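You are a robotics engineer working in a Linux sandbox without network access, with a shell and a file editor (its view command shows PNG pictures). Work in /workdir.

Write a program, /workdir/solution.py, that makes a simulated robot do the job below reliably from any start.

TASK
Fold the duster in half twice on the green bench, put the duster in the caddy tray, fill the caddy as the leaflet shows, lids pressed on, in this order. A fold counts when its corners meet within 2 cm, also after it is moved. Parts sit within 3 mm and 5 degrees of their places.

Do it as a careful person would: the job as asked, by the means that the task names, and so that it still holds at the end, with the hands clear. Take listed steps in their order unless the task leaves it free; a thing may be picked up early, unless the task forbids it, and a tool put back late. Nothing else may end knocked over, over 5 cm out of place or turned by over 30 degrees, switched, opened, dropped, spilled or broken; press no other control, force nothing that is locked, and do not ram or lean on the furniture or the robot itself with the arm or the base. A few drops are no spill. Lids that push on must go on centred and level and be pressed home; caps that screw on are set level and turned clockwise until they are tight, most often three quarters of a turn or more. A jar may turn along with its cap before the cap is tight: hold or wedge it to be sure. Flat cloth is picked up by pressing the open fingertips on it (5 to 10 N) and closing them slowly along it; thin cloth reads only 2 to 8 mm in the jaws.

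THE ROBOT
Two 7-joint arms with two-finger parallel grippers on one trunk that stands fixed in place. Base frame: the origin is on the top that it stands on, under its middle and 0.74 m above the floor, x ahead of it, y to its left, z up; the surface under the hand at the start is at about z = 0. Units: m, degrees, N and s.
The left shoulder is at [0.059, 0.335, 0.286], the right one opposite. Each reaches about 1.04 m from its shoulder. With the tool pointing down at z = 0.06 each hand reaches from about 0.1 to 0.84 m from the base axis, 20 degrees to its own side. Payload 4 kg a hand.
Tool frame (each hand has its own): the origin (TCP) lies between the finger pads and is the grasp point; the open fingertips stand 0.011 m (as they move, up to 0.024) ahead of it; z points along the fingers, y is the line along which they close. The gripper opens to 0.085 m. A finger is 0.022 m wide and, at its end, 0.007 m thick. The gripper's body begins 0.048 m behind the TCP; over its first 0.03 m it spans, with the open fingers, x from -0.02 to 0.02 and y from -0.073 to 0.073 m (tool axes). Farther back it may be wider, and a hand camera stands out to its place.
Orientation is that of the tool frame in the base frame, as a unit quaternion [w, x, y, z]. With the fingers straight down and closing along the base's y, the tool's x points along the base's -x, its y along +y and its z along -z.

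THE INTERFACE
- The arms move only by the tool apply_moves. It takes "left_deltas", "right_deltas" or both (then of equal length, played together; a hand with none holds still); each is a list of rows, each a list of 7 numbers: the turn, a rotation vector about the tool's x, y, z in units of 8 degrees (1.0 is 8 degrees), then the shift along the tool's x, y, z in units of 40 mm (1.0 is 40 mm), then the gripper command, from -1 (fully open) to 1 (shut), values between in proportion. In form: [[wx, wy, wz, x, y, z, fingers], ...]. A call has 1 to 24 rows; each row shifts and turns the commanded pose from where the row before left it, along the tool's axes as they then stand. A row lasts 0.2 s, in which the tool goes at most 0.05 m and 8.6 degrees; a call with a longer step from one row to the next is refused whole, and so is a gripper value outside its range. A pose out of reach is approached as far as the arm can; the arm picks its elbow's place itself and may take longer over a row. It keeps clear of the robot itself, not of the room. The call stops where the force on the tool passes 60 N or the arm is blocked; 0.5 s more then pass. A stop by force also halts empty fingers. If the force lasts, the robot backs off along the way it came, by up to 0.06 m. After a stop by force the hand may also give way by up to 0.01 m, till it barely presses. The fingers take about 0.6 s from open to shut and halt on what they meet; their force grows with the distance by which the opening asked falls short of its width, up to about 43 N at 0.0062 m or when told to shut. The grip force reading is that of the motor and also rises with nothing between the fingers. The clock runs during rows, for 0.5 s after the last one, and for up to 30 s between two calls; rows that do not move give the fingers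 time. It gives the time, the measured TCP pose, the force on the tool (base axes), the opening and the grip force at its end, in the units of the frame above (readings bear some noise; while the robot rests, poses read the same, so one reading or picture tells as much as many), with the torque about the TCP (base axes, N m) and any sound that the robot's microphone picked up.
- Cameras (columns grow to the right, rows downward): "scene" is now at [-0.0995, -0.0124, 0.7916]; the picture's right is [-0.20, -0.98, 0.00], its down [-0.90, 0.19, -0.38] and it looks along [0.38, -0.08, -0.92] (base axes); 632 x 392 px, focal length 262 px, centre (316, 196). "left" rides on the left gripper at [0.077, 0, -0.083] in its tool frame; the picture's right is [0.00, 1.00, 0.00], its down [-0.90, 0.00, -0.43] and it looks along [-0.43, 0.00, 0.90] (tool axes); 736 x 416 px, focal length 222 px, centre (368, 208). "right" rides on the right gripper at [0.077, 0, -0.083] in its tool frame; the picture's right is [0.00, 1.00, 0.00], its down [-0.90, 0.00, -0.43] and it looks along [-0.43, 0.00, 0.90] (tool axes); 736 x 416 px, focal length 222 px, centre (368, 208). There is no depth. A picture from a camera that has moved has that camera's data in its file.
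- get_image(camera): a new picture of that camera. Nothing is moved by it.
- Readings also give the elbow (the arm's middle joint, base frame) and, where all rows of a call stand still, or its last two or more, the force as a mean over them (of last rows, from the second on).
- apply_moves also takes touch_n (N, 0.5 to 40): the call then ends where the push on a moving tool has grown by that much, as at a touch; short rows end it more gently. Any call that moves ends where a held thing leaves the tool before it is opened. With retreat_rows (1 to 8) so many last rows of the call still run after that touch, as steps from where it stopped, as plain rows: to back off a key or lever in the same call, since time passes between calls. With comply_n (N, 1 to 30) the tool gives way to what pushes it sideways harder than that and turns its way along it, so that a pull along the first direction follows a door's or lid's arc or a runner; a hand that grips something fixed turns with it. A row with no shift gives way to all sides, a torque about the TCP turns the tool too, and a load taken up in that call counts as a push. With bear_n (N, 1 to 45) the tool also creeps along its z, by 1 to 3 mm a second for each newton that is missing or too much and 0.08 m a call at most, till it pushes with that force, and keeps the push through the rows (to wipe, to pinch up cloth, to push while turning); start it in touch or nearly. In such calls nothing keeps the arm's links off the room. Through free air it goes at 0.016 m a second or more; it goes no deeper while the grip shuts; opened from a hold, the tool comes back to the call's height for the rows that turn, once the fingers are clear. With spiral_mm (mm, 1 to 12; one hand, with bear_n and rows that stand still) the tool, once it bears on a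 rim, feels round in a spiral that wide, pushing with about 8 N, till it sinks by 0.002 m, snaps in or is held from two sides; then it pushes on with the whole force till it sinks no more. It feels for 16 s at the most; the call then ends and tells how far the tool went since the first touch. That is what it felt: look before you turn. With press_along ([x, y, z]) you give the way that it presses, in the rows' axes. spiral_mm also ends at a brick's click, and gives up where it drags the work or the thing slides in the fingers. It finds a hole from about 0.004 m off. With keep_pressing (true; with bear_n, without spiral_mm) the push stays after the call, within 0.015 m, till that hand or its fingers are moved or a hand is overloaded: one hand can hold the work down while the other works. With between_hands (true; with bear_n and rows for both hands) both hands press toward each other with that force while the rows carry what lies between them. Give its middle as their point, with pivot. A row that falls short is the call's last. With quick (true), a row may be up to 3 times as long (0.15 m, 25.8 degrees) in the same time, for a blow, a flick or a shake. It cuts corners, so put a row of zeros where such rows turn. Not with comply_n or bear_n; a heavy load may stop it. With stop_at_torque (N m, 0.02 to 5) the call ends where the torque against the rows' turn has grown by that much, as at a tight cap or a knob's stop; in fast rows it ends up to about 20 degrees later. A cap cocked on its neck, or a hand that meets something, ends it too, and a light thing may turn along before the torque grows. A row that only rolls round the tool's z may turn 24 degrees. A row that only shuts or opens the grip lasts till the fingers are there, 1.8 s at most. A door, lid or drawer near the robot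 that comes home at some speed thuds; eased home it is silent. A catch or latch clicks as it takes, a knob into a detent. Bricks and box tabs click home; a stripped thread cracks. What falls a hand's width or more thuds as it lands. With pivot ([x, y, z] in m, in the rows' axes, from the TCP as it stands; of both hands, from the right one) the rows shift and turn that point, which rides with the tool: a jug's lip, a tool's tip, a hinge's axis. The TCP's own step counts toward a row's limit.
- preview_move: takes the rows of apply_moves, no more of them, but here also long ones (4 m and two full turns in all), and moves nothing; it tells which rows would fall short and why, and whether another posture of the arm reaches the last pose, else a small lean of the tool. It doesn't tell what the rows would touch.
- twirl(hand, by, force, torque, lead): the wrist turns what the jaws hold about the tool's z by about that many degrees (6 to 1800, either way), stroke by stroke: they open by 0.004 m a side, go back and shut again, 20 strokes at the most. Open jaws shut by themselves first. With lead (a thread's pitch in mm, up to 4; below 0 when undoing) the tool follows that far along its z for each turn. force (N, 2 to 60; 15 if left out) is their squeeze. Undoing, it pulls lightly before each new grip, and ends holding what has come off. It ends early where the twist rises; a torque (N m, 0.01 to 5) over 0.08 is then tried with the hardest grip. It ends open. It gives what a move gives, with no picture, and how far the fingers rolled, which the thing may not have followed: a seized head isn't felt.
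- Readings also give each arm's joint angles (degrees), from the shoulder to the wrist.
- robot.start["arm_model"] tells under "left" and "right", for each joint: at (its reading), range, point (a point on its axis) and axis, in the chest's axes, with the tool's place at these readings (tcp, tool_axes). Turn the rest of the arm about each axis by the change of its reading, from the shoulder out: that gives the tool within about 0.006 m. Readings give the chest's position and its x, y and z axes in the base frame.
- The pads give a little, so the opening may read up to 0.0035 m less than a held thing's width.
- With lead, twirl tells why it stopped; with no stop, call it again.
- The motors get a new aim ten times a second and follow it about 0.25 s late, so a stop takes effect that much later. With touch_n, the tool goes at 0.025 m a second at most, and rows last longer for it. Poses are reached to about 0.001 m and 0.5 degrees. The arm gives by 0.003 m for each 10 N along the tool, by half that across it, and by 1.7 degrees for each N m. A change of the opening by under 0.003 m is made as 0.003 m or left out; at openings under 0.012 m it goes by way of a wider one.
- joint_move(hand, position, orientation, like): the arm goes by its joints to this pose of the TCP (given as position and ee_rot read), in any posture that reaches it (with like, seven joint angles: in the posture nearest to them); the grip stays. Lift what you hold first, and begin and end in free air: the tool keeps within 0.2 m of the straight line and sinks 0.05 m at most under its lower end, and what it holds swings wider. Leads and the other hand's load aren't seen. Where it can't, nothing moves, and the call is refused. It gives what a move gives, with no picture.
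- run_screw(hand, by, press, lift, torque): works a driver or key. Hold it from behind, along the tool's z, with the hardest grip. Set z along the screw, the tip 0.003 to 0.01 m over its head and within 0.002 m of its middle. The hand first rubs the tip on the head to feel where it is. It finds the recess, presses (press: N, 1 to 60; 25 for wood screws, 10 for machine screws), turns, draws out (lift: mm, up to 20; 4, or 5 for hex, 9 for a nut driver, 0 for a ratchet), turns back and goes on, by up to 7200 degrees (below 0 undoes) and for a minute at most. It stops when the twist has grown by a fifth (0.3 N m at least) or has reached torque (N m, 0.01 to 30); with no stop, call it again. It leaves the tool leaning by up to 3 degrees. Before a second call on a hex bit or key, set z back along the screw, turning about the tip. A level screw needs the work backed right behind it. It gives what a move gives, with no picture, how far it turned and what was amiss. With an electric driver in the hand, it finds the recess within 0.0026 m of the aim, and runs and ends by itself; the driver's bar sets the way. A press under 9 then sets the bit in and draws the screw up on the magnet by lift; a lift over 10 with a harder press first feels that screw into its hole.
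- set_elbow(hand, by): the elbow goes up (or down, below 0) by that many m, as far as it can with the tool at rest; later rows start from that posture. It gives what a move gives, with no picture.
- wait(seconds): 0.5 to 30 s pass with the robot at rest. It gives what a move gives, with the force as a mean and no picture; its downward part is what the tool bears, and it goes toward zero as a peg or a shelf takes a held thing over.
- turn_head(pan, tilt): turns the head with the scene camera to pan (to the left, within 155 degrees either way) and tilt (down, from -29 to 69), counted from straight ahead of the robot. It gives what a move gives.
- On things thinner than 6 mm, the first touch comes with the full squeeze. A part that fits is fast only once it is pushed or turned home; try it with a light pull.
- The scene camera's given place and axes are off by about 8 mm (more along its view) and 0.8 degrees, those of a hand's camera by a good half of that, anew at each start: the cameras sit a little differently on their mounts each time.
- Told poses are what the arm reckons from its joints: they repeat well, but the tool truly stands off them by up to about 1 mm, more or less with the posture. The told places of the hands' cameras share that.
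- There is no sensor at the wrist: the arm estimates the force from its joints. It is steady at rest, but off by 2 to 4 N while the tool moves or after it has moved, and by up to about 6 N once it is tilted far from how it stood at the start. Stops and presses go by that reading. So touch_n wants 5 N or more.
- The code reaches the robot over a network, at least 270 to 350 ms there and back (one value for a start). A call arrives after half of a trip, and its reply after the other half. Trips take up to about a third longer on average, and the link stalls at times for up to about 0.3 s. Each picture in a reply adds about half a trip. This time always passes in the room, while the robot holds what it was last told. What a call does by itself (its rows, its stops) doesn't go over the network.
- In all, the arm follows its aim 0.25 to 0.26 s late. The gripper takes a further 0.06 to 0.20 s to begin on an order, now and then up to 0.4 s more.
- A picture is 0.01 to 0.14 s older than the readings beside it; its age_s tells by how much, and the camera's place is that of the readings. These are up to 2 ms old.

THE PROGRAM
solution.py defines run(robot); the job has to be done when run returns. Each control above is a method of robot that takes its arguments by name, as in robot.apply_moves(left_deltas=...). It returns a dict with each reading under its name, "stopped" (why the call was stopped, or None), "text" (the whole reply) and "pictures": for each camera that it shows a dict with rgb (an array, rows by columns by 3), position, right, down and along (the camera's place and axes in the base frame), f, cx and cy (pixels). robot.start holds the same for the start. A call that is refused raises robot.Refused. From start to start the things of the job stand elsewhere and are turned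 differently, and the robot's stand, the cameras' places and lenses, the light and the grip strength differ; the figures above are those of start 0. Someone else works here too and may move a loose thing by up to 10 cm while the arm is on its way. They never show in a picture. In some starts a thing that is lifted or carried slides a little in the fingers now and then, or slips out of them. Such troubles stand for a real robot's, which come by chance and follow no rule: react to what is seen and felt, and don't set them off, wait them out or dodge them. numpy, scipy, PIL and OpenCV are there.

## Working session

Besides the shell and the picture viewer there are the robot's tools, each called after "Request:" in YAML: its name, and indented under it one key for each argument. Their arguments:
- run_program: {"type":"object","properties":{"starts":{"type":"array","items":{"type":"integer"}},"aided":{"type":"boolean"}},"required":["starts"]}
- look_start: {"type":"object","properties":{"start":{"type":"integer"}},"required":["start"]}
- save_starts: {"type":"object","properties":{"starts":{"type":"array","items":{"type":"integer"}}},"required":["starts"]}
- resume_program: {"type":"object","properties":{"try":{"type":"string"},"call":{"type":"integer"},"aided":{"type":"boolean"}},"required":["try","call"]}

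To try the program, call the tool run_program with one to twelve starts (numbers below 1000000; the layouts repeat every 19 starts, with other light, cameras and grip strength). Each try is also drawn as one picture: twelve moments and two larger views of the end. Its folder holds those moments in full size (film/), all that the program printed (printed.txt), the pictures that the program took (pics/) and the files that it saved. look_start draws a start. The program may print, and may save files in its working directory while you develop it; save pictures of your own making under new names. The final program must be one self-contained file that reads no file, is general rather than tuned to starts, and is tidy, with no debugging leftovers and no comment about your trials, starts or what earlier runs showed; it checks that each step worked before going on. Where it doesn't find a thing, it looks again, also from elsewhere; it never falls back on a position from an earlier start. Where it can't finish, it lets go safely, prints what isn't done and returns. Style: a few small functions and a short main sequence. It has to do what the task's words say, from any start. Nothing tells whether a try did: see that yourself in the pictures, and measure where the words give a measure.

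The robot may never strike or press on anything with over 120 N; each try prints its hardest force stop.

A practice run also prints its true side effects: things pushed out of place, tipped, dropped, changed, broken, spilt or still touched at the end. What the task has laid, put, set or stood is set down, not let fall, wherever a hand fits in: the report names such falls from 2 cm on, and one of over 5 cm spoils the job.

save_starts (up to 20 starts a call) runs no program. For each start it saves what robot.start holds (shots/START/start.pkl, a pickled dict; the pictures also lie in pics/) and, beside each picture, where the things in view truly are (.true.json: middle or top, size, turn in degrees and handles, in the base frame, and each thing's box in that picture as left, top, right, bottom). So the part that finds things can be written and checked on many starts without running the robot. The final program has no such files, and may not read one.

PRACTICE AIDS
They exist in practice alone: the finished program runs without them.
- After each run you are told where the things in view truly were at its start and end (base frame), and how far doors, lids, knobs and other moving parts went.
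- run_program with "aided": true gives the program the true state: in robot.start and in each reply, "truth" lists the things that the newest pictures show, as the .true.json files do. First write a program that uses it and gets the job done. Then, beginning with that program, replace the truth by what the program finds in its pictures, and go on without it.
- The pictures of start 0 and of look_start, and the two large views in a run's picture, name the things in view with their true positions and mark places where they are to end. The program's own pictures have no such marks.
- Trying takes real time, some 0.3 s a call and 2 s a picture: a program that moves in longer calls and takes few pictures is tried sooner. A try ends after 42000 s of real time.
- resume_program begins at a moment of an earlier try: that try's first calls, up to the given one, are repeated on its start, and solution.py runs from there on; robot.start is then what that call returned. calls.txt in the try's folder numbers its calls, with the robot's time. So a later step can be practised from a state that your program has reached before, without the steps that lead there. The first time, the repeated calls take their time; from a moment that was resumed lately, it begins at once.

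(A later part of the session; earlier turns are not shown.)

```bash
cd /workdir && cat src/80_cloth_see.py src/90_main.py
```

```text
# ---------------------------------------------------------------- seeing the duster

SIDE = 0.292
CELL = 0.001


@dataclass
class Corner:
    """A corner of the duster's outline, with the directions of the two sides that leave it."""
    point: np.ndarray
    sides: np.ndarray
    hemmed: bool = False

    def sides_by(self, direction):
        """Its sides, first the hem that runs more nearly in this direction."""
        return self.sides[np.argsort(-self.sides @ direction)] if self.hemmed else self.sides


def redness(rgb):
    """How much of the hem's colour there is; nothing for any mix of yellow and green."""
    return rgb @ np.float32([1.67, -2.4, 1.15]) / (rgb[..., 0] + 0.15)


def meeting(points, directions):
    """The points at which two lines come closest to each other."""
    along = np.linalg.lstsq(directions.T * [1, -1], points[1] - points[0], rcond=None)[0]
    return points + along[:, None] * directions


def right_angles(picture):
    """The places at which two straight hems meet squarely, as if they lay a little above the bench."""
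    hem = (redness(cv2.GaussianBlur(picture.rgb, (0, 0), 0.7)) > 0.25) & (picture.free > 0)
    for ring in cv2.findContours(hem.astype(np.uint8), cv2.RETR_LIST, cv2.CHAIN_APPROX_NONE)[0]:
        ring = picture.on_level(ring[:, 0], 0.03)
        middles, ends = (np.array([np.roll(ring, k, axis=0), np.roll(ring, -k, axis=0)]) - ring for k in (12, 24))
        spread, straight = angle_between(*ends), angle_between(middles, ends).max(axis=0) < 14
        tips = (spread == ndimage.minimum_filter1d(spread, 25, mode="wrap")) & (np.cross(*ends)[:, 2] < 0)
        for i in np.flatnonzero(tips & straight & (np.abs(spread - 82) < 36)):
            yield Corner(ring[i], unit(ends[:, i]), True)


def raised_corners(pictures):
    """The true corners of the duster that any two of these pictures show standing clear of the bench."""
    sightings = [(picture.camera[:3, 3], corner) for picture in pictures for corner in right_angles(picture)]
    for (eye, a), (other_eye, b) in itertools.combinations(sightings, 2):
        tips = meeting(np.array([eye, other_eye]), np.array([a.point - eye, b.point - other_eye]))
        if norm(tips[0] - tips[1]) < 0.003 and 0.015 < tips[0, 2] < 0.08 and angle_between(a.sides, b.sides).max() < 30:
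            yield Corner(tips.mean(axis=0), unit(a.sides + b.sides), True)


class TopView:
    """The duster seen from straight above. What is not at the given height shifts between pictures and drops out."""

    def __init__(self, pictures, middle, reach=0.3, height=0.002):
        steps = np.arange(-reach, reach, CELL)
        self.origin = level(middle, height) - [reach, reach, 0]
        grid = level(middle, height) + np.stack(np.meshgrid(steps, steps, [0], indexing="ij"), -1)[:, :, 0]
        pixels = [p.project(grid) for p in pictures]
        seen = np.array([grown(p.free, -2)[p.cells(px)] for p, px in zip(pictures, pixels)])
        rgb = np.array([sample(cv2.GaussianBlur(p.rgb, (0, 0), 0.5), px) for p, px in zip(pictures, pixels)])
        warmth = np.where(seen, (np.maximum(rgb[..., 0], 1.22 * rgb[..., 1]) + 0.04) / (rgb[..., 2] + 0.04), 9).min(axis=0)
        beside = ndimage.minimum_filter(cv2.blur(warmth, (5, 5)), 13)
        warm = (warmth > np.minimum(1.15 + 0.72 * beside, 2.45)) & grown(grown(warmth > 2.45, -2), 7) & seen.any(axis=0)
        found = blobs(grown(grown(warm, -1), 1), 600)
        if not found:
            raise Trouble("the duster is not in view")
        self.mask = ndimage.binary_fill_holes(grown(grown(found[0], 4), -4))
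        self.whole = np.pad(seen.any(axis=0)[3:-3, 3:-3], 3)[grown(self.mask, 3)].all()
        self.seen = seen.any(axis=0)
        self.flat_hem = np.where(seen, redness(rgb), 1).min(axis=0)
        self.any_hem = np.where(seen, redness(rgb), 0).max(axis=0)
        self.light = np.where(seen, rgb[..., 1] / np.median(rgb[:, self.mask, 1], axis=1)[:, None, None], 9).min(axis=0)
        self.middle = self.points(np.argwhere(self.mask)).mean(axis=0)
        self.area = self.mask.sum() * (CELL / SIDE) ** 2    # as a share of the flat duster's
        self.heaped, self.open = self.area < 0.35, self.area > 0.6
        ring = max(cv2.findContours(self.mask.astype(np.uint8), cv2.RETR_EXTERNAL, cv2.CHAIN_APPROX_NONE)[0], key=len)
        ring = ndimage.gaussian_filter1d(self.points(ring[:, 0, ::-1]), 1.5, axis=0, mode="wrap")
        run = np.r_[0, np.cumsum(norm(np.diff(ring, axis=0)))]
        self.outline = np.transpose([np.interp(np.arange(0, run[-1], CELL), run, column) for column in ring.T])

    def points(self, cells):
        return self.origin + np.c_[cells * CELL, np.zeros(len(cells))]

    def at(self, image, points):
        return sample(image, (points - self.origin)[..., 1::-1] / CELL)

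    def corner(self, i, near, far):
        """Where the outline's stretches from near to far cells before and after its point i meet."""
        ends = self.outline[(i + np.array([[near, far], [-near, -far]])) % len(self.outline)]
        sides = unit(ends[:, 1] - ends[:, 0])
        return Corner(meeting(ends[:, 0], sides)[0], sides)

    def corner_towards(self, direction):
        return self.corner(np.argmax(self.outline @ direction), 14, 45)

    @cached_property
    def corners(self):
        """The outline's right-angled corners. A hemmed one is a true corner of the cloth that lies flat on the bench."""
        steps = unit(self.outline - np.roll(self.outline, 12, axis=0))
        bend = np.cross(steps, np.roll(steps, -12, axis=0))[:, 2]
        corners = []
        for i in np.flatnonzero((bend > 0.75) & (bend == ndimage.maximum_filter1d(bend, 25, mode="wrap"))):
            corner = self.corner(i, 5, 19)
            along, depth = np.meshgrid(np.arange(0.005, 0.02, 0.002), np.arange(0.001, 0.006, 0.001))
            hem = [self.at(self.flat_hem, corner.point + along[..., None] * a + depth[..., None] * b).max(axis=0).mean()
                   for a, b in (corner.sides, corner.sides[::-1])]
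            hemmed = self.hemmed_at(corner.point) if self.open else min(hem) > max(0.22, 0.65 * max(hem))
            if abs(angle_between(*corner.sides) - 95) < 18 and norm(corner.point - self.outline[i]) < 0.006:
                corners.append(replace(corner, hemmed=hemmed))
        return corners

    @cached_property
    def quad(self):
        """Where four straight sides fitted to the outline meet: near right, near left, far left and far right."""
        centre, _, angle = cv2.minAreaRect(np.float32(self.outline[:, :2] / CELL))
        local = ((self.outline - level(centre) * CELL) @ turn(Z, (angle + 45) % 90 - 45))[:, :2]
        local /= local.max(axis=0)
        lines = []
        for k, sign in ((1, -1), (0, -1), (1, 1), (0, 1)):
            side = self.outline[(sign * local[:, k] > np.abs(local[:, 1 - k])) & (np.abs(local[:, 1 - k]) < 0.85)]
            dx, dy, x, y = cv2.fitLine(np.float32(side[:, :2] / CELL), cv2.DIST_HUBER, 0, 0.01, 0.01).ravel()
            lines.append(np.cross((x, y, 1), (dx, dy, 0)))
        meetings = np.cross(lines, np.roll(lines, -1, axis=0))
        return meetings / meetings[:, 2:] * [CELL, CELL, 0]

    @property
    def size(self):
        """The lengths of the near, left, far and right side."""
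        return norm(np.roll(self.quad, -1, axis=0) - self.quad)

    @property
    def blunt(self):
        """How much each corner falls short of the straight sides."""
        return norm(self.outline[:, None, :2] - self.quad[:, :2]).min(axis=0)

    @property
    def waviness(self):
        """How far the outline strays from the straight sides, away from the corners."""
        ends = np.roll(self.quad, -1, axis=0)
        off = np.abs(np.cross(unit(ends - self.quad), self.outline[:, None] - ends)[..., 2]).min(axis=1)
        return off[norm(self.outline[:, None] - self.quad).min(axis=1) > 0.03].max(initial=0)

    @cached_property
    def hem_depth(self):
        """How far inside the outline a hem lies at most."""
        depth = ndimage.distance_transform_edt(self.mask)[self.any_hem > 0.25]
        return np.sort(np.r_[np.zeros(20), depth])[-20] * CELL

    @cached_property
    def rim(self):
        """For each millimetre of the outline its outward normal, and whether it shows a hem."""
        normals = np.cross(unit(np.roll(self.outline, -4, axis=0) - np.roll(self.outline, 4, axis=0)), Z)
        hem = np.max([self.at(self.any_hem, self.outline - inset * normals) for inset in np.arange(-0.002, 0.008, 0.001)], axis=0)
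        return normals, hem > 0.2

    def hemmed_at(self, point):
        return np.roll(self.rim[1], 19 - np.argmin(norm(self.outline - point)))[:39].mean() > 0.88

    def folds(self):
        """The normals of those parts of the outline that show no hem."""
        return self.rim[0][~self.rim[1]]

    def slack(self, corner):
        """By how much the distances from a corner to the other true corners miss those of a flat duster."""
        spans = np.array([norm(other.point - corner.point) for other in self.corners if other.hemmed])
        return np.abs(spans[:, None] - SIDE * np.sqrt([0, 1, 2])).min(axis=1).sum() * corner.hemmed

    @property
    def flaws(self):
        """2 if a corner is missing, 1 if the duster is only creased, 0 if it lies quite flat."""
        return 2 if sum(corner.hemmed for corner in self.corners) < 4 else int(self.area < 0.988)

    @property
    def tucked_under(self):
        """Whether the duster lies open, with folds in its outline but no flap on top."""
        return bool(self.open and self.hem_depth < 0.02 and len(self.folds()) > 25)

    def tucks(self):
        """For each corner that lies under the open duster: the nearest point of its fold, the way out, and how deep it lies."""
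        seen = np.array([c.point for c in self.corners if c.hemmed])
        if not self.open or self.hem_depth > 0.02 or len(seen) < 2:
            return
        quarters = np.round([(bearing(p - self.middle) - bearing(seen[0] - self.middle)) / 90 for p in seen]).astype(int) % 4
        square = np.array([heading(90 * k) for k in range(4)]) * SIDE / np.sqrt(2)
        model, found = square[quarters] - square[quarters].mean(axis=0), seen - seen.mean(axis=0)
        square = square @ turn(Z, bearing((np.sum(model * found), np.cross(model, found)[:, 2].sum()))).T
        places = square + (seen - square[quarters]).mean(axis=0)
        if norm(places[quarters] - seen).max() < 0.02:
            for k in set(range(4)) - set(quarters):
                fold = self.outline[np.argmin(norm(self.outline - places[k]))]
                yield fold, unit(places[k] - fold + 0.05 * square[k]), norm(places[k] - fold)

    def hem_ends(self):
        """Where straight stretches of hem begin along the outline, as if the cloth had corners there."""
        normals, hemmed = self.rim
        for sign in (1, -1):
            ahead = (np.arange(len(hemmed))[:, None] + sign * np.arange(40)) % len(hemmed)
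            outward = unit(normals[ahead].sum(axis=1))
            straight = (hemmed[ahead] & (angle_between(normals[ahead], outward[:, None]) < 35)).mean(axis=1) > 0.85
            for i in np.flatnonzero(straight & ~np.roll(straight, sign)):
                for j in ahead[i, [16, 36]]:
                    yield Corner(self.outline[j], np.array([sign * np.cross(Z, outward[j]), -outward[j]]))

    def one_hem(self, a, b):
        """Whether the outline runs as one hem, fairly straight, between these two of its points."""
        i, j = sorted(np.argmin(norm(self.outline - point)) for point in (a, b))
        between = min(self.rim[1][i:j], np.r_[self.rim[1][j:], self.rim[1][:i]], key=len)
        return between.mean() > 0.8 and norm(a - b) > 0.85 * CELL * len(between)

    def plain(self, corner, along, inward):
        """Whether the cloth shows no other edge or fold where a pinch beside a corner would take it."""
        depths = np.arange(0.014, 0.07, 0.002)[:, None]
        patch = corner.point + depths * inward + np.arange(0.014, 0.03, 0.002)[:, None, None] * along
        beyond = corner.point + depths * inward - (0.005 + 0.25 * depths) * along
        shading = self.at(self.light, patch).mean(axis=0)
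        return (self.at(self.mask, patch).min() > 0.5 and self.at(self.any_hem, patch).max() < 0.25
                and np.abs(shading[3:] - shading[:-3]).max() < 0.07 and not (corner.hemmed and self.at(self.mask, beyond).any()))

    def flat_from(self, edge, sides):
        """Whether a whole edge lies flat, and the sides that leave it in these directions do so to beyond their middles."""
        along, inward, steps = unit(edge[1] - edge[0]), unit(sides.sum(axis=0)), np.linspace(0, 1, 60)[:, None]

        def border(image, inset):
            a, b = edge + inset * (inward + [along, -along])
            return self.at(image, np.concatenate([a + 0.165 * steps * sides[0], b + 0.165 * steps * sides[1], a + steps * (b - a)]))

        hem = np.max([border(self.any_hem, inset) for inset in np.arange(-0.003, 0.009, 0.001)], axis=0)
        shading = self.at(self.light, edge[0] + steps * (edge[1] - edge[0]) + np.arange(0.012, 0.11, 0.002)[:, None, None] * inward)
        return (abs(norm(edge[1] - edge[0]) - SIDE) < 0.012 and np.abs(angle_between(sides, along) - 90).max() < 7
                and border(self.mask, 0.008).min() > 0.5 > border(self.mask, -0.008).max() and np.mean(hem > 0.2) > 0.92
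                and np.median(np.abs(shading[3:] - shading[:-3]).max(axis=0)) < 0.14)

    @cached_property
    def middle_line(self):
        """The ends of the line for the first fold, if one half of the duster lies flat; else None."""
        for edge, other in (self.quad[[[2, 3], [1, 0]]], self.quad[[[1, 0], [2, 3]]]):
            if self.flat_from(edge, unit(other - edge)):
                return edge + SIDE / 2 * unit(other - edge)
        return None

    @cached_property
    def layers(self):
        """2 or 4 if the duster lies neatly folded once or twice; else None."""
        for layers, sizes, short in ((2, (1, 1, 2, 2), 0.021), (4, (1, 1, 1, 1), 0.016)):
            if (self.waviness < 0.012 and self.hem_depth < short
                    and np.abs(np.sort(self.size) - np.multiply(sizes, SIDE / 2) - 0.003).max() < 0.014):
                return layers
        return None


# ---------------------------------------------------------------- the job

def spot_caddy(rig):
    """Roughly where the caddy is, by the head's camera."""
    for pan in (None, -20, 20, -55, 55):
        if pan:
            rig.state = rig.robot.turn_head(pan=pan, tilt=66)
        with suppress(Trouble):
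            return search_station([look(rig, "scene")], (0.42, -0.1, 0), 0.3, 0.012)
    raise Trouble("the caddy is not in view")


def take_bearings(rig, hand, doubt):
    """Look at the caddy from several sides, to learn where it is and how the hand's camera sits. Gives the pictures."""
    for lower in (0, 0.015, -0.02):
        pictures, tools = zip(*[(view(rig, hand, np.subtract(place, (0, 0, lower, 0, 0))), rig.tool(hand)) for place in SURVEY[hand]])
        with suppress(Trouble):
            if doubt > 0.01:
                rig.room.caddy = search_station(pictures, rig.room.caddy[:3, 3], 0.04, 0.004)
            calibrate(rig, hand, pictures, tools, doubt)
            return pictures
    raise Trouble(f"the caddy is not clearly seen by the {hand} hand")


def look_round(rig):
    """Find the caddy, the leaflet and the parts. Gives where the duster is."""
    caddy = spot_caddy(rig)
    rig.room, rig.parts = Room(caddy, caddy), leaflet_parts()
    duster = spot_duster(rig)
    clear_of_shelf = (caddy[0, 3] + 0.02, 1, 1)
    rig.glide({h: [pose(np.minimum(level(rig.tool(h)[:3, 3], 0.24), clear_of_shelf), downward())] for h in HANDS})
    rig.travel("left", pose(beside(rig, 0.4, 0.5) + 0.2 * Z, downward(0, -15)))
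    pictures = take_bearings(rig, "right", 0.02)
    find_leaflet(rig.room, pictures)
    survey(rig, rig.parts, pictures)
    stand_back(rig, -0.3)
    take_bearings(rig, "left", 0.0005)
    rig.travel("left", pose(level(duster, 0.25) - 0.06 * Y, downward(200, -15)))
    return duster


def fill_caddy(rig):
    """Put every part in its place, in the leaflet's order."""
    stand_aside(rig)
    survey(rig, rig.parts, views(rig, SURVEY[HAND]))
    for part in rig.parts:
        fit_part(rig, part)
    let_go(rig, HAND)
    xnote(rig)


def run(robot):
    robot = Spy(robot)  #dev
    rig, left_to_do = Rig(robot), "fold the duster and put it in the tray, fill the caddy"
    try:
        do_duster(rig, look_round(rig))
        left_to_do = "fill the caddy"
        fill_caddy(rig)
        print("The duster lies folded in the tray and the caddy is filled.")
    except Trouble as trouble:
        log('END', trouble)
        put_down(rig)
        print(f"Not done: {left_to_do} ({trouble}).")
    except Exception: import traceback; log('CRASH', traceback.format_exc())  #dev
```

```bash
cd /workdir && cat dev/notes.py dev/exp16.py dev/exp20.py dev/t_gap.py dev/seq.py dev/exp_res.py dev/exp24.py
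```

```text
STARTS={0: [0.4246, 0.1769, 0.2967], 1: [0.4418, 0.1262, 0.2593], 2: [0.4563, 0.056, 0.2677], 3: [0.4394, 0.1358, 0.2863], 4: [0.4511, 0.089, 0.2742], 5: [0.4522, 0.0832, 0.3067], 6: [0.3758, 0.0249, 0.2672], 7: [0.4154, 0.1979, 0.2984], 8: [0.3738, 0.0318, 0.3255], 9: [0.4453, 0.1134, 0.2506], 10: [0.5443, 0.2646, 0.2614], 11: [0.4461, 0.1124, 0.2299], 12: [0.5435, 0.009, 0.3041], 13: [0.4335, 0.1531, 0.2801], 14: [0.5361, 0.0898, 0.2304], 15: [0.3685, 0.0771, 0.3325], 16: [0.4225, 0.181, 0.3017], 17: [0.4461, 0.1124, 0.2301], 18: [0.5351, 0.0937, 0.2929]}
def which(rig): return min(STARTS,key=lambda s:norm(np.subtract(STARTS[s],rig.robot.start['left_position'])))
def mm(a): return str(np.round(np.array(a)*1000).astype(int).tolist()).replace(', ',',')
def tc(rig):
    t=true_things(rig,'duster') if rig.robot.truth else None
    return (np.array(t[0]['own_corners']),t[0]) if t else (None,None)
def cnote(rig,tag,hands,cam='left'):
    if not rig.robot.truth: return
    rig.robot.get_image(camera=cam); C,t=tc(rig)
    if C is None: return
    log('   ',tag,rig.robot.n,[rig.width(h) for h in hands],mm(C-tips_of(rig,list(hands))[0]*[1,1,0]))
def vnote(rig,view):
    C,t=tc(rig); s=''; layers=view.layers
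    if C is not None:
        D=norm(C[:,None]-C); s=f"open {t['lies_open']} "
        if layers==2: s+='GAP '+mm([np.sort(D[i])[1] for i in (1,3)])+' z'+mm(C[:,2])
        elif layers==4 or D.max()<.08: s+='GAP '+mm(D.max())+' '+mm(C-C[2]*[1,1,0])
        elif t['lies_open']>.8: s+='off '+mm([norm((C-q)[:,:2]).min() for q in view.quad])+' z'+mm(C[:,2])+' '+''.join('h' if c.hemmed else '-' for c in view.corners)
        else: s+=' '.join(f"{np.argmin(norm(C-c.point))}{'h' if c.hemmed else '-'}{norm(C-c.point).min()*1000:.0f}" for c in view.corners)
    log('VIEW',rig.robot.n,'t',round(rig.robot.t),'L',layers,mm(view.middle[:2]-[0,rig.room.board[1,3]]),*([mm(view.size),'bl',mm(view.blunt),'w',mm(view.waviness),'hem',mm(view.hem_depth)] if view.waviness<.03 else []),s)
def truth_of(rig,part,m):
    T=rig.robot.truth or []; T=T['things'] if isinstance(T,dict) else T
    T=[t for t in T if t['name'].split()[-1]==part.name.split()[-1] and t['name'].split()[0] in('small','polish','shine') and ('bottle' not in part.name or part.name in t['name'])]
    return min(T,key=lambda t:norm(m-t['centre'])) if T else None
def note(rig,tag,part,frame,q,ref):
    m=part.middle(frame); T=truth_of(rig,part,m)
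    log(' ',tag,rig.robot.n,'q',round(q,2),'d',((m-part.middle(ref))*1000).round(1),'ang',round(angle_between(frame[:3,2],ref[:3,2]),1),*(['true-est',((T['centre']-m)*1000).round(1),'tilt',T['tilt']] if T else []))
def xnote(rig):
    if not rig.robot.truth: return log('DONE',round(rig.robot.t))
    rig.robot.get_image(camera='scene'); T=rig.robot.truth; c=np.array([t for t in T if t['name']=='care caddy'][0]['centre']); out=[]
    for p in rig.parts:
        g=level(c)+p.middle(p.home); t=truth_of(rig,p,g); out.append(f"{norm(g-t['centre'])*1000:.0f}/{t['tilt']}" if t else '?')
    C,t=tc(rig); log('DONE',round(rig.robot.t),*out,*(['gap',mm(norm(C[:,None]-C).max()),mm(np.subtract(t['centre'],c))] if t else []))
def pnote(rig,part):
    if not rig.robot.truth: return
    if part.frame is None: return log('  est none',part.name)
    m=part.middle(part.frame); T=truth_of(rig,part,m)
    log('  est',part.name,mm(m-rig.room.board[:3,3]),'tilt',round(angle_between(part.frame[:3,2],Z)),'dir',round(bearing(part.frame[:3,2])),*(['true-est',mm(T['centre']-m),T['tilt'],T['yaw']] if T else []))
EX={'n':0}
_overview=overview
def overview(*a,**k):
    EX['n']+=1
    if EX['n']>20: raise SystemExit
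    return _overview(*a,**k)
def fill_caddy(rig): pass
_run=run
def run(robot):
    import resource
    with suppress(SystemExit): _run(robot)
    log('RSS',resource.getrusage(resource.RUSAGE_SELF).ru_maxrss//1000)
EX={'n':0}
_overview=overview
def overview(*a,**k):
    EX['n']+=1
    if EX['n']>30: raise SystemExit
    return _overview(*a,**k)
_run=run
def run(robot):
    import resource
    with suppress(SystemExit): _run(robot)
    log('RSS',resource.getrusage(resource.RUSAGE_SELF).ru_maxrss//1000)
import sys,re,glob,numpy as np
rows=[]
for run in sorted(sum([glob.glob(f'/workdir/runs/{x}_start*') for x in sys.argv[1:]],[])):
    L=open(run+'/log.txt').read().splitlines(); name=run.split('/')[-1].replace('_start','/')
    idx=[i for i,l in enumerate(L) if 'hung' in l]
    if len(idx)<2: continue
    def arr(l): return np.array(eval(re.findall(r'\[\[.*\]\]',l)[-1]),float)
    laid1=arr(L[idx[0]+1]); v2=next(l for l in L[idx[0]:] if 'VIEW' in l)
    if ' L 2 ' not in v2: continue
    z=np.array(eval(re.search(r' z(\[.*?\])',v2)[1]))
    # fold 1: pairs
    D=np.linalg.norm(laid1[:,None,:2]-laid1[:,:2],axis=2); l=np.argsort(-laid1[:,0]); Lp,Rp=l[:2],l[2:]
    b=np.array([np.cos(np.radians(135)),np.sin(np.radians(135))]); a=np.array([np.cos(np.radians(45)),np.sin(np.radians(45))])
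    hung1=arr(L[idx[0]]); pin=arr(next(l for l in L[idx[0]::-1] if 'pinched' in l))
    # which half is on top: by z in the view
    far=pin[:,0]>pin[:,0].mean(); top=far if z[far].sum()>z[~far].sum() else ~far
    o=[ (laid1[[k for k in P if top[k]][0],:2]-laid1[[k for k in P if not top[k]][0],:2]) for P in (Lp,Rp)] if top[Lp].sum()==1 else [np.full(2,np.nan)]*2
    v4=[l for l in L[idx[1]:] if 'VIEW' in l][:2]
    if '[[' not in v4[0] or 'laid' not in L[idx[1]+1]: continue
    C=arr(v4[0]); order=np.argsort(C[:,2]+.01*arr(L[idx[1]+1])[:,2])
    tp=[k for k in range(4) if top[k]]
    # layers: the two top corners of fold 1 are outermost
    P=Lp if C[Lp,2].sum()<C[Rp,2].sum() else Rp; Q=Rp if P is Lp else Lp
    lay=[[k for k in P if top[k]],[k for k in P if not top[k]],[k for k in Q if not top[k]],[k for k in Q if top[k]]]
    if any(len(x)!=1 for x in lay): continue
    lay=[x[0] for x in lay]; E=C[lay,:2]-C[lay[2],:2]
    T=arr(v4[1])[lay] if len(v4)>1 and '[[' in v4[1] and ' L 4 ' in v4[0] else None
    gap=lambda C:round(np.linalg.norm(C[:,None]-C,axis=2).max())
    used=''.join(re.findall(r'ACT ([SsTPHr])','\n'.join(L[:idx[1]])))
    w=re.findall(r'\[([0-9., ]*)\]',next(l for l in L[idx[1]::-1] if 'pinched' in l))[1]
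    print(name,used.ljust(4),'F1',[(round(v@a),round(v@b)) for v in o if not np.isnan(v[0])],'F2',E[[0,1,3]].astype(int).tolist(),gap(C),*(['tray',(T[[0,1,3],:2]-T[2,:2]).astype(int).tolist(),gap(T)] if T is not None else []))
    if __import__('os').environ.get('MORE'):
        pin2=arr(next(l for l in L[idx[1]::-1] if 'pinched' in l))[lay]; H=arr(L[idx[1]])[lay]; La=arr(L[idx[1]+1])[lay]
        u=pin2[:2,:2].mean(0)-pin2[2:,:2].mean(0); u/=np.linalg.norm(u)
        print('      >',name,'pin',np.abs(pin2[:,:2]@u).round().astype(int).tolist(),w,'hung z',H[:,2].astype(int).tolist(),'x',H[:,0].astype(int).tolist(),'y',H[:,1].astype(int).tolist(),'laid',La[:,0].astype(int).tolist(),La[:,1].astype(int).tolist())
# seq.py RUN [starts] : one line per try with the course of the cloth work
import sys,re,glob
for run in sorted(glob.glob(f'runs/{sys.argv[1]}_start*'),key=lambda r:int(r.split('start')[1])):
    s=run.split('start')[1]
    if sys.argv[2:] and s not in sys.argv[2:]: continue
    out=[]
    for l in open(run+'/log.txt'):
        l=re.sub(r'^\[ *\d+\]','',l).strip()
        if m:=re.match(r'VIEW (\d+) t \d+ L (\w+)(.*)',l):
            o=re.search(r'open ([\d.]+)',l); g=re.search(r'GAP (\S+)',l)
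            out.append(f"{m[1]}:"+(f"L{m[2]}" if m[2]!='None' else '')+(f"g{g[1]}" if g else o[1][1:] if o and o[1][0]=='0' else o[1] if o else '')+(h[1] if (h:=re.search(r'\] ([h-]+)$',l)) else ''))
        elif l.startswith('DONE'): out.append(l)
        elif l.startswith('drag'): out.append('d')
        elif l.startswith('hung 0'): out.append('S')
        elif l.startswith('ACT'): out.append(l[4:])
        elif l.startswith(('TROUBLE','END','CRASH')): out.append('!'+('slip' if 'left the tool' in l else 'empty' if 'nothing' in l else ' '.join(l.split()[2:6])))
    out=[x for i,x in enumerate(out) if not i or x!=out[i-1]]
    print(s,' '.join(out)[:700])
import os,re,glob
def resumed(robot,src):
    """rig for a resumed try"""
    st0=pickle.load(open(f'/workdir/runs/{src}/calls.pkl','rb'))[2]; robot.start.update(arm_model=st0['arm_model'])
    rig=Rig(Spy(robot)); rig.robot.get_image(camera='scene')
    c=level(true_things(rig,'care caddy')[0]['centre']); L=true_things(rig,'caddy leaflet')[0]['centre'][1]-c[1]; rig.room=Room(pose(c),pose(c),(L-.225,L+.225))
    text=open(f'/workdir/runs/{src}/log.txt').read()
    for h in HANDS:
        v=np.array(eval(re.search(r'calibrate '+h+r' (\[.*?\])',text)[1]))/1000
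        shot=rig.robot.get_image(camera=h)['pictures'][h]
        rig.mount[h]=pose(apply(rig.tool(h),CAMERA)-shot['position']),nudge(v[3:])
    rig.robot.get_image(camera='left')
    return rig,level(true_things(rig,'duster')[0]['centre'])
def guarded(f):
    def run(robot):
        try: f(robot)
        except Exception:
            import traceback; log('CRASH',traceback.format_exc())
    return run
import fcntl
def pop():
    with open('/workdir/dev/queue.txt','r+') as f:
        fcntl.flock(f,fcntl.LOCK_EX); L=f.read().splitlines(); f.seek(0); f.truncate(); f.write('\n'.join(L[1:])+'\n')
    return L[0].split()
def tuck(rig,view,k):
    """outline point of the fold nearest to true corner k, and outward normal"""
    C,t=tc(rig); normals,hem=view.rim
    bare=ndimage.binary_opening(~hem,np.ones(15)); i=np.argmin(norm(view.outline-C[k])+9*~bare)
    near=bare&(norm(view.outline-view.outline[i])<.03)
    out=unit(normals[near].sum(axis=0)); p=view.outline[near].mean(axis=0); p=p+out*((view.outline[near]-p)@out).max()
    log('  tuck',k,mm(p),round(bearing(out)),'depth',mm((p-C[k])@out)); return level(p),out
def yaw_across(out): return (bearing(out)-35)%180+125
def roll(rig,view,p,out,force=8,n=2):
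    yaw=yaw_across(out); up=lambda q,z: upright(rig,[level(q,z)],[yaw])
    come_down(rig,view,up(p-.012*out,.001),[up(p-.08*out,.001)],0)
    for i in range(int(n)):
        q=p-(.012+.014*i)*out
        if i: rig.glide({'left':[shifted(rig.tool('left'),.012*Z),up(q,.016)['left'],up(q,.006)['left']]},.05)
        rig.play({"left": [[0] * 6 + [1]] * 6}, bear_n=force)
        rig.glide({"left": [up(q-.03*out,.001)['left']]}, 0.03, bear_n=force)
        cnote(rig,'rolled',['left'])
    rig.glide({"left": [shifted(rig.tool("left"), 0.07 * Z)]}, 0.08)
def turn_out(rig,view,p,out,inset=30,high=50,back=70,across=0,ret=0,zret=8,tilt=0):
    yaw=yaw_across(turn(Z,90*across)@out); q=p-inset/1000*out; b=back/1000
    def up(q,z,t=0): return holding(rig,[{'left':(level(q,z),yaw,t*out@heading(yaw),t*out@heading(yaw+90))}])[0]
    moves=[up(q,high/1000,tilt),up(q-.4*b*out,.55*high/1000,tilt),up(q-b*out,zret/1000,tilt)]
    more=[up(q+(ret/1000-b)*out,zret/1000,tilt),up(q+(ret/1000-b-.005)*out,.005)] if ret else []
    pinch(rig,view,up(q,0),moves+more)
    rel=lambda tag: log('    ',tag,mm([(tc(rig)[0][EX['k']]-tips_of(rig,['left'])[0])@out,tc(rig)[0][EX['k']][2]])) if rig.robot.get_image(camera='left') else 0
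    carry(rig,moves[:1],.05); rel('up'); carry(rig,moves[1:],.05); rel('down')
    if more: carry(rig,more,.05); rel('back')
    rub(rig,['left'],.045,on_top(rig,['left'],4))
    with suppress(Slipped): rig.glide({'left':[shifted(rig.tool('left'),.02*Z)]},.05)
    rig.glide({'left':[raised(rig.tool('left'),.085)]},.08)
EX={}
def cnote(*a): pass
@guarded
def run(robot):
    src,k,name,*args=pop(); rig,m=resumed(robot,src); EX['k']=int(k); log('ACT',name+','.join(args))
    view=overview(rig,m); vnote(rig,view)
    globals()[name](rig,view,*tuck(rig,view,int(k)),*map(float,args))
    view=overview(rig,view.middle); vnote(rig,view)
    view=overview(rig,draw_out(rig,view)); vnote(rig,view)
```

```bash
cd /workdir && ls runs | sed 's/_start.*//' | uniq -c | tail -25 | tr '\n' ';'; echo; MORE=1 python3 dev/t_gap.py 063 048 047 2>&1 | tail -60
```

```text
     10 039;     10 040;      1 041;     11 042;     10 043;      8 044;      6 045;     12 046;     12 047;     12 048;     12 049;      8 050;      1 051;      1 052;      1 053;      1 054;      1 055;      1 056;      1 057;      1 058;      1 059;      1 060;      1 061;      1 062;     10 063;
047/107 PSS  F1 [(1, 4), (4, 1)] F2 [[16, 5], [5, -1], [5, 1]] 17
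      > 047/107 pin [131, 133, 134, 128] 0.0044, 0.0036 hung z [35, 31, 30, 37] x [16, 1, -10, -11] y [22, 20, 20, 21] laid [-119, -129, -135, -129] [31, 26, 26, 28]
047/111 P    F1 [(8, 3), (4, -1)] F2 [[13, -5], [0, -12], [10, -4]] 15
      > 047/111 pin [133, 129, 126, 115] 0.0036, 0.0032 hung z [34, 31, 30, 41] x [6, 6, -15, -19] y [28, 23, 31, 25] laid [-114, -126, -127, -116] [40, 33, 45, 41]
047/113 P    F1 [(5, 1), (6, 1)] F2 [[13, -3], [4, -7], [14, 0]] 14
      > 047/113 pin [133, 132, 130, 117] 0.0046, 0.0038 hung z [31, 29, 27, 40] x [14, 13, -4, -10] y [22, 20, 27, 26] laid [-122, -131, -134, -121] [32, 28, 35, 34]
047/58 Psrr F1 [(-7, 16), (-6, 1)] F2 [[35, 21], [1, 4], [8, 5]] 41
      > 047/58 pin [112, 128, 129, 132] 0.0032, 0.0032 hung z [51, 30, 33, 39] x [19, -3, -9, -15] y [24, 5, 6, 11] laid [-101, -135, -137, -132] [29, 13, 8, 12]
047/75 Ps   F1 [(1, 6), (6, 2)] F2 [[19, 6], [3, -3], [9, 3]] 21
      > 047/75 pin [133, 132, 127, 118] 0.0044, 0.0031 hung z [35, 31, 32, 41] x [7, 7, -17, -11] y [25, 21, 21, 25] laid [-115, -132, -135, -125] [33, 24, 27, 30]
047/96 Ps   F1 [(-4, -1), (-2, 4)] F2 [[20, 4], [4, 2], [7, 7]] 20
      > 047/96 pin [129, 133, 128, 126] 0.0055, 0.0043 hung z [35, 28, 27, 37] x [4, -1, -8, -5] y [24, 25, 21, 26] laid [-118, -134, -138, -131] [29, 27, 25, 32]
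048/118      F1 [(-1, -2), (-4, 2)] F2 [[13, -3], [2, -4], [5, 5]] 13 tray [[12, 10], [2, 4], [4, 1]] 16
      > 048/118 pin [132, 134, 130, 133] 0.0056, 0.006 hung z [32, 26, 26, 33] x [14, 14, 0, -5] y [18, 16, 18, 25] laid [-123, -134, -136, -131] [24, 23, 26, 32]
048/124 r    F1 [(2, 1), (0, 3)] F2 [[39, 12], [30, 14], [22, 18]] 41
      > 048/124 pin [111, 111, 125, 110] 0.0039, 0.0031 hung z [50, 49, 26, 51] x [1, -3, -8, -10] y [16, 23, 19, 40] laid [-97, -105, -136, -114] [37, 39, 25, 43]
048/126 sS   F1 [(1, -1), (4, 6)] F2 [[13, -3], [3, -4], [4, -2]] 13 tray [[8, 6], [1, 1], [3, 2]] 10
      > 048/126 pin [130, 131, 132, 116] 0.004, 0.0032 hung z [37, 31, 28, 36] x [19, -1, -2, -8] y [16, 18, 22, 22] laid [-119, -128, -131, -127] [26, 25, 29, 27]
048/127      F1 [(-4, 1), (-3, 3)] F2 [[14, -1], [3, -3], [4, 6]] 14 tray [[10, 6], [2, 3], [3, 2]] 12
      > 048/127 pin [131, 134, 131, 134] 0.006, 0.0056 hung z [32, 27, 26, 34] x [14, 15, 4, -3] y [18, 17, 17, 25] laid [-122, -133, -135, -131] [22, 20, 23, 29]
048/145 SsS  F1 [(-5, 2), (-4, 2)] F2 [[24, 8], [0, -1], [-1, 1]] 27 tray [[21, 7], [-1, 2], [3, -1]] 25
      > 048/145 pin [116, 130, 128, 131] 0.0044, 0.0036 hung z [47, 28, 31, 36] x [10, 4, -6, -15] y [24, 18, 14, 18] laid [-107, -133, -132, -133] [33, 24, 25, 26]
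048/164 sSr  F1 [(3, 3), (5, 5)] F2 [[27, 13], [-2, -8], [12, 2]] 36 tray [[23, 18], [-3, -1], [9, 4]] 34
      > 048/164 pin [114, 131, 120, 111] 0.0036, 0.004 hung z [51, 30, 30, 41] x [18, 2, 1, 0] y [32, 18, 16, 14] laid [-101, -131, -128, -117] [41, 21, 28, 30]
063/115 PsTS F1 [(-8, 3), (-11, 4)] F2 [[20, 10], [-1, 5], [-1, 5]] 25 tray [[14, 12], [-1, 7], [2, 4]] 23
      > 063/115 pin [112, 124, 128, 133] 0.0041, 0.0035 hung z [47, 32, 40, 37] x [10, -6, -25, -28] y [24, 26, 17, 24] laid [-112, -134, -133, -134] [28, 23, 18, 23]
063/130 PT   F1 [(6, 4), (5, -4)] F2 [[12, -1], [2, -8], [10, -2]] 12 tray [[10, 14], [1, 3], [8, -2]] 17
      > 063/130 pin [135, 130, 128, 117] 0.0045, 0.0039 hung z [31, 27, 27, 40] x [12, 11, -5, -12] y [23, 12, 24, 24] laid [-119, -129, -130, -120] [35, 28, 36, 34]
063/134 PT   F1 [(-6, 1), (-5, 4)] F2 [[15, 1], [4, 2], [1, 2]] 15 tray [[12, 6], [5, 6], [3, 2]] 14
      > 063/134 pin [125, 132, 132, 135] 0.0043, 0.0031 hung z [35, 30, 30, 34] x [2, 1, -13, -13] y [18, 23, 18, 23] laid [-120, -131, -135, -134] [24, 25, 23, 25]
063/145 P    F1 [(8, 5), (6, -1)] F2 [[15, 2], [2, -8], [13, 1]] 16 tray [[14, 10], [1, -3], [11, -3]] 18
      > 063/145 pin [134, 130, 130, 113] 0.0048, 0.0032 hung z [31, 28, 26, 42] x [10, 8, -4, -13] y [23, 16, 22, 23] laid [-118, -132, -134, -120] [32, 22, 30, 31]
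063/151 PTT  F1 [(2, 4), (0, 7)] F2 [[15, 10], [2, 1], [7, 8]] 20 tray [[13, 12], [0, 2], [7, 2]] 19
      > 063/151 pin [135, 134, 128, 126] 0.0056, 0.0032 hung z [31, 26, 29, 36] x [14, 13, -11, -16] y [23, 16, 12, 23] laid [-121, -134, -135, -129] [31, 22, 21, 29]
063/164 PS   F1 [(-5, 4), (-6, 3)] F2 [[17, 3], [0, -2], [0, 3]] 18 tray [[12, 9], [-1, 2], [1, 2]] 17
      > 063/164 pin [129, 134, 130, 134] 0.0044, 0.0048 hung z [32, 30, 30, 33] x [13, 7, -6, -6] y [16, 22, 18, 23] laid [-114, -131, -132, -132] [31, 26, 27, 31]
063/170 PsS  F1 [(1, 3), (4, 4)] F2 [[13, 3], [1, -3], [3, -1]] 14 tray [[8, 20], [0, 10], [3, 2]] 22
      > 063/170 pin [131, 134, 132, 127] 0.0041, 0.0035 hung z [35, 31, 31, 37] x [6, -9, -11, -15] y [24, 21, 22, 20] laid [-120, -131, -133, -130] [33, 27, 30, 29]
063/183 PT   F1 [(5, 5), (4, 1)] F2 [[15, 3], [3, -7], [34, -9]] 36
      > 063/183 pin [134, 131, 129, 114] 0.0041, 0.0029 hung z [32, 30, 29, 63] x [12, 10, -9, -13] y [33, 23, 27, 19] laid [-121, -132, -135, -101] [37, 27, 34, 24]
```

```bash
cd /workdir && cat src/30_rig.py
```

```text
class Rig:
    """The robot with what it knows of its surroundings: it plans, moves and looks."""

    def __init__(self, robot):
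        self.robot, self.state = robot, robot.start
        self.arms = {h: Arm(robot.start["arm_model"][h], robot.start["chest position"]) for h in HANDS}
        self.opening = dict.fromkeys(HANDS, FULL_OPEN)      # the opening last asked for
        self.mount = {}                                     # corrections before and after a camera's told place
        self.white = {}                                     # each camera's white balance
        self.room, self.parts, self.heard = None, [], []

    def tool(self, hand):
        w, x, y, z = self.state[hand + "_ee_rot"]
        return pose(self.state[hand + "_position"], Rotation.from_quat([x, y, z, w]).as_matrix())

    def joints(self, hand):
        return np.radians(self.state[hand + "_joint angles"])

    def width(self, hand):
        return self.state[hand + "_grip_width"]

    def force(self, hand):
        return np.array(self.state[hand + "_wrist_force"])

    # planning

    def body(self, hand, q):
        tool, points, _ = self.arms[hand].forward(q)
        return arm_balls(points[:, [1, 3, 5]], tool, hand_balls(self.opening[hand]))

    def gaps(self, centres, radii, ignore=()):
        """Smallest gap from sets of balls to the room and the loose things."""
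        distances = [self.room.distance(centres)]
        for part in self.parts:
            if part.frame is not None and part not in ignore:
                distances.append(part.shape.solids[0].distance(apply(inv(part.frame), centres)))
        return (np.min(distances, axis=0) - radii).min(axis=-1)

    def own_gaps(self, centres, radii):
        """Smallest gap from an arm to both shoulder columns and to itself."""
        columns = np.array([self.arms[h].points[1] - Z * z for h in HANDS for z in np.arange(0, 0.29, 0.04)])
        return np.minimum(ball_gap(centres[:, 11:], radii[11:], columns, np.full(len(columns), 0.056)),
                          ball_gap(centres[:, 21:], radii[21:], centres[:, :7], np.full(7, 0.055)))

    def clearance(self, hand, q, ignore=()):
        """Smallest gap to the room, the loose things and the robot itself, per posture. Parts or hands may be ignored."""
        centres, radii = self.body(hand, q)
        gaps, other = [self.gaps(centres, radii, ignore), self.own_gaps(centres, radii)], HANDS[hand == "left"]
        if other not in ignore:
            gaps.append(ball_gap(centres, radii + 0.01, *self.body(other, self.joints(other)[None])))
        return np.min(gaps, axis=0)

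    def stances(self, holds, square):
        """Poses for a series of holds, each of which gives per hand the place of the shut fingertips, yaw, lean and roll.

        As far as reach and room demand, a hand leans and rolls further, by the same all through; a square hand only leans.
        Also gives the worst shortfall, in metres."""
        hands, shut = list(holds[0]), hand_balls(0.02)[hand_balls(0.02)[:, 2] < -0.015]

        def poses(extra):
            return [np.array([pose(tip, downward(yaw, lean + more[0], roll + more[1])) @ pose(-Z * fingertip(0))
                              for tip, yaw, lean, roll in (hold[hand] for hold in holds)])
                    for hand, more in zip(hands, extra.reshape(-1, 2) * [1, not square])]

        def shortfalls(extra):
            bodies, short = [], []
            for hand, tools in zip(hands, poses(extra)):
                joints = self.arms[hand].elbow_up(tools)
                centres, radii = arm_balls(joints, tools, shut)
                span = norm(joints[:, 2] - joints[:, 0])
                short += [span - 0.68, 0.31 - span, 0.012 - (self.room.distance(centres) - radii).min(axis=1)]
                bodies += [centres, radii]
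            return np.maximum(short + ([0.03 - ball_gap(*bodies)] if len(hands) > 1 else []), 0).ravel()

        extra = optimize.least_squares(lambda x: np.r_[x, 5000 * shortfalls(x)], np.zeros(2 * len(hands)), max_nfev=40).x
        return [dict(zip(hands, frames)) for frames in zip(*poses(extra))], shortfalls(extra).max()

    def follow(self, hand, q, rows, gap, ignore=()):
        """Trace rows from each posture; gives the postures on the way and the joint slack (below 0: no good)."""
        arm, trace, fine = self.arms[hand], [q], np.ones(len(q), bool)
        for frame in rows[1:]:
            q = q.copy()
            if fine.any():
                q[fine], fine[fine] = arm.solve(frame, q[fine], 6)
            fine &= np.abs(q - trace[-1]).max(axis=1) < 0.45
            trace.append(q)
        trace, ramp = np.stack(trace, axis=1), 0.003 * (np.arange(len(rows)) - 2)
        slack = np.where(fine, arm.slack(trace[:, 1:]).min(axis=1), -1)
        for i in np.flatnonzero(slack > 0):
            gaps = self.clearance(hand, trace[i], ignore)
            if (gaps < np.minimum(gap, np.minimum(gaps[0] + ramp, max(gaps[-1], 0.007) + ramp[::-1]))).any():
                slack[i] = -1
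        return trace, slack

    def traces(self, hand, rows, ignore=()):
        """The ways in which the arm can play these rows, best first, and their merits."""
        arm, q = self.arms[hand], self.arms[hand].postures(rows[0])
        q = q[(arm.slack(q) > 0) & (self.clearance(hand, q, ignore) > 0.002)] if len(q) else q
        if len(q) == 0:
            return q[:, None], []
        trace, slack = self.follow(hand, q, rows, -0.002, ignore)
        elbows = arm.forward(trace.reshape(-1, 7))[1][:, 3].reshape(len(q), -1, 3)
        merit = (np.minimum(slack, 20) + 40 * elbows[:, 0, 2] + 400 * self.room.distance(elbows).min(axis=1).clip(max=0.125)
                 - 3 * np.abs(q - self.joints(hand)).max(axis=1))
        order = [i for i in np.argsort(-merit) if slack[i] > 0]
        return trace[order], merit[order]

    def way(self, hand, frames, ignore=()):
        """A clear way to the first pose, in a posture from which straight moves lead through the others, or None.

        It has three parts: straight legs, postures to swing through, and straight legs again."""
        here, q, work = self.tool(hand), self.joints(hand)[None], rough_rows(frames)[0]
        for top in (0, 0.1, 0.135, 0.17, 0.22):
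            legs = [raised(here, top), raised(frames[0], top), frames[0]]
            trace, slack = self.follow(hand, q, rough_rows([here, *legs])[0], 0.012)
            if slack[0] > 0 and self.follow(hand, trace[:, -1], work, -0.002, ignore)[1][0] > 2:
                return legs, [], []
        for start, end in ((0.15, 0.15), (0.15, 0), (0, 0.15), (0.25, 0.15)):
            trace, slack = self.follow(hand, q, rough_rows([here, raised(here, start)])[0], 0.012)
            goals = self.traces(hand, rough_rows([raised(frames[0], end), *frames])[0], ignore)[0][:, 0]
            if (slack[0] > 0 or start == 0) and (swings := self.swing_route(hand, trace[0, -1], goals)):
                return [raised(here, start)], swings, [raised(frames[0], end), frames[0]]
        return None

    def paired_postures(self, paths):
        """Postures from which both arms can play their paths together without meeting."""
        options = [self.traces(h, rows, ignore=HANDS) for h, rows in zip(HANDS, rough_rows(*(paths[h] for h in HANDS)))]
        bodies = [[self.body(h, trace[::2]) for trace in traces[:20]] for h, (traces, _) in zip(HANDS, options)]
        best, chosen = -np.inf, None
        for (i, left), (j, right) in itertools.product(*map(enumerate, bodies)):
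            merit = options[0][1][i] + options[1][1][j]
            if merit + 30 > best and (gap := ball_gap(*left, *right).min()) > 0.012 and merit + min(500 * gap, 30) > best:
                best, chosen = merit + min(500 * gap, 30), {"left": options[0][0][i, 0], "right": options[1][0][j, 0]}
        return chosen

    def swing_route(self, hand, q, goals):
        """Postures, joined by clear joint moves, that lead from one to any of the goal postures."""
        if len(goals) == 0:
            return None
        arm, rng = self.arms[hand], np.random.default_rng(1)
        gaps = [self.clearance(hand, p[None])[0] for p in (q, goals[0])]

        def clear(a, b, margin):
            path = np.linspace(a, b, 3 + int(np.abs(b - a).max() / 0.06))
            away = np.minimum(np.abs(path - q).max(axis=1), np.abs(path[:, None] - np.array(goals)).max(axis=2).min(axis=1))
            return (self.clearance(hand, path) > np.minimum(margin, min(gaps) - 0.004 + 0.1 * away)).all()

        for goal in goals[:8]:
            if clear(q, goal, 0.025):
                return [goal]
        for margin in (0.025, 0.008):
            trees = [[q]], [[goal] for goal in goals[:8]]    # routes that lead away from either end
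            for attempt in range(500):
                middle = q + rng.random() * (goals[attempt % len(goals[:8])] - q) + np.radians([0, -15, 0, 0, 0, 0, 0])
                via = np.clip(middle + rng.normal(0, 0.15 + attempt / 700, 7), arm.low + 0.2, arm.high - 0.2)
                if self.clearance(hand, via[None])[0] > margin:
                    nearest = [sorted(tree, key=lambda route: len(route) + 2 * norm(route[-1] - via))[:2] for tree in trees]
                    out, back = (next((route + [via] for route in routes if clear(route[-1], via, margin)), None) for routes in nearest)
                    if out and back:
                        return out[1:-1] + back[::-1]
                    if out or back:
                        trees[not out].append(out or back)
        return None

    # moving

    def command(self, hand):
        return 1 - 2 * self.opening[hand] / FULL_OPEN

    def play(self, rows, **options):
        """Run rows, and make sure that nothing cut them short but a touch or a seat that they felt for."""
        for first in range(0, len(next(iter(rows.values()))), 24):
            self.state = self.robot.apply_moves(
                **{h + "_deltas": np.asarray(r, float)[first:first + 24].tolist() for h, r in rows.items()}, **options)
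            self.heard.append(str(self.state.get("heard")))
            stop = self.state["stopped"] or next((f"{k}: {v}" for k, v in self.state.items() if "out of reach" in k), None)
            if stop and ("as much as was asked" in stop or "it sank" in stop):
                return True
            if stop:
                raise (Slipped if "left the tool" in stop else Trouble)(stop)
        return False

    def glide(self, paths, speed=0.15, spin=30, **options):
        """Move hands together along straight legs, starting and ending gently. Tells whether a touch ended it."""
        frames = spaced([np.array([self.tool(h), *p]) for h, p in paths.items()], speed, spin, ease="touch_n" not in options)
        rows = {}
        for hand, path in zip(paths, frames):
            steps = inv(path[:-1]) @ path[1:]
            rows[hand] = np.c_[Rotation.from_matrix(steps[:, :3, :3]).as_rotvec(degrees=True) / 8, steps[:, :3, 3] / 0.04,
                               np.full(len(steps), self.command(hand))]
        return self.play(rows, **options)

    def jaws(self, openings, rows=1, **options):
        """Bring the fingers to these openings, spread over so many rows."""
        moves = {}
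        for hand, opening in openings.items():
            before = 1 - 2 * min(self.width(hand), FULL_OPEN) / FULL_OPEN
            self.opening[hand] = opening
            moves[hand] = np.c_[np.zeros((rows, 6)), np.linspace(before, self.command(hand), rows + 1)[1:].clip(-1, 1)]
        self.play(moves, **options)

    def swing(self, hand, goal):
        """Go to a posture by the joints, in pieces short enough to stay near the straight line."""
        q = self.joints(hand)
        tools = self.arms[hand].forward(np.linspace(q, goal, 15))[0]
        line = np.linspace(tools[0, :3, 3], tools[-1, :3, 3], 15)
        if norm(tools[:, :3, 3] - line).max() > 0.14 or tools[:, 2, 3].min() < line[:, 2].min() - 0.035:
            self.swing(hand, (q + goal) / 2)
            return self.swing(hand, goal)
        x, y, z, w = Rotation.from_matrix(tools[-1, :3, :3]).as_quat().tolist()
        try:
            self.state = self.robot.joint_move(hand=hand, position=tools[-1, :3, 3].tolist(), orientation=[w, x, y, z],
                                               like=np.degrees(goal).tolist())
        except self.robot.Refused as refusal:
            raise Trouble(f"joint move refused: {refusal}") from None
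        if self.state["stopped"]:
            raise Trouble(self.state["stopped"])

    def go(self, hand, way):
        before, swings, after = way
        if len(before) and np.abs(np.array(before) - self.tool(hand)).max() > 0.002:
            self.glide({hand: before}, 0.2, 40)
        for q in swings:
            self.swing(hand, q)
        if len(after):
            self.glide({hand: after}, 0.2, 40)

    def travel(self, hand, *frames, ignore=()):
        """Go through free air to the first pose, ready to go on through the others."""
        if not (way := self.way(hand, frames, ignore)):
            raise NoRoom(f"the {hand} arm has no clear way to {frames[0][:3, 3].round(2)}")
        self.go(hand, way)

    def line_up(self, paths):
        """Bring one hand or both to the start of their paths."""
        if len(paths) == 1:
            return self.travel(*paths, *next(iter(paths.values())))
        goals = self.paired_postures(paths)
        for hand in HANDS:
            if not goals or not (swings := self.swing_route(hand, self.joints(hand), [goals[hand]])):
                raise NoRoom("the arms cannot work together there")
            self.go(hand, ([], swings, paths[hand][:1]))

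    def settle(self, hand, frame, within=0.0005):
        """Take out what is left of the error after a move."""
        for _ in range(3):
            error = inv(self.tool(hand)) @ frame
            if norm(error[:3, 3]) < within and Rotation.from_matrix(error[:3, :3]).magnitude() < 12 * within:
                return
            self.glide({hand: [frame]}, 0.05, 15)
```

```bash
cd /workdir && MORE=1 python3 dev/t_gap.py 038 039 040 042 046 049 050 2>&1 | python3 -c "
import sys,re
L=sys.stdin.read().splitlines()
for a,b in zip(L[::2],L[1::2]):
    print(a.replace(', ',','), '|', re.search(r'pin (.*) hung',b)[1].replace(', ',','))
"
```

```text
Traceback (most recent call last):
  File "<string>", line 5, in <module>
    print(a.replace(', ',','), '|', re.search(r'pin (.*) hung',b)[1].replace(', ',','))
                                    ~~~~~~~~~~~~~~~~~~~~~~~~~~~~~^^^
TypeError: 'NoneType' object is not subscriptable
```

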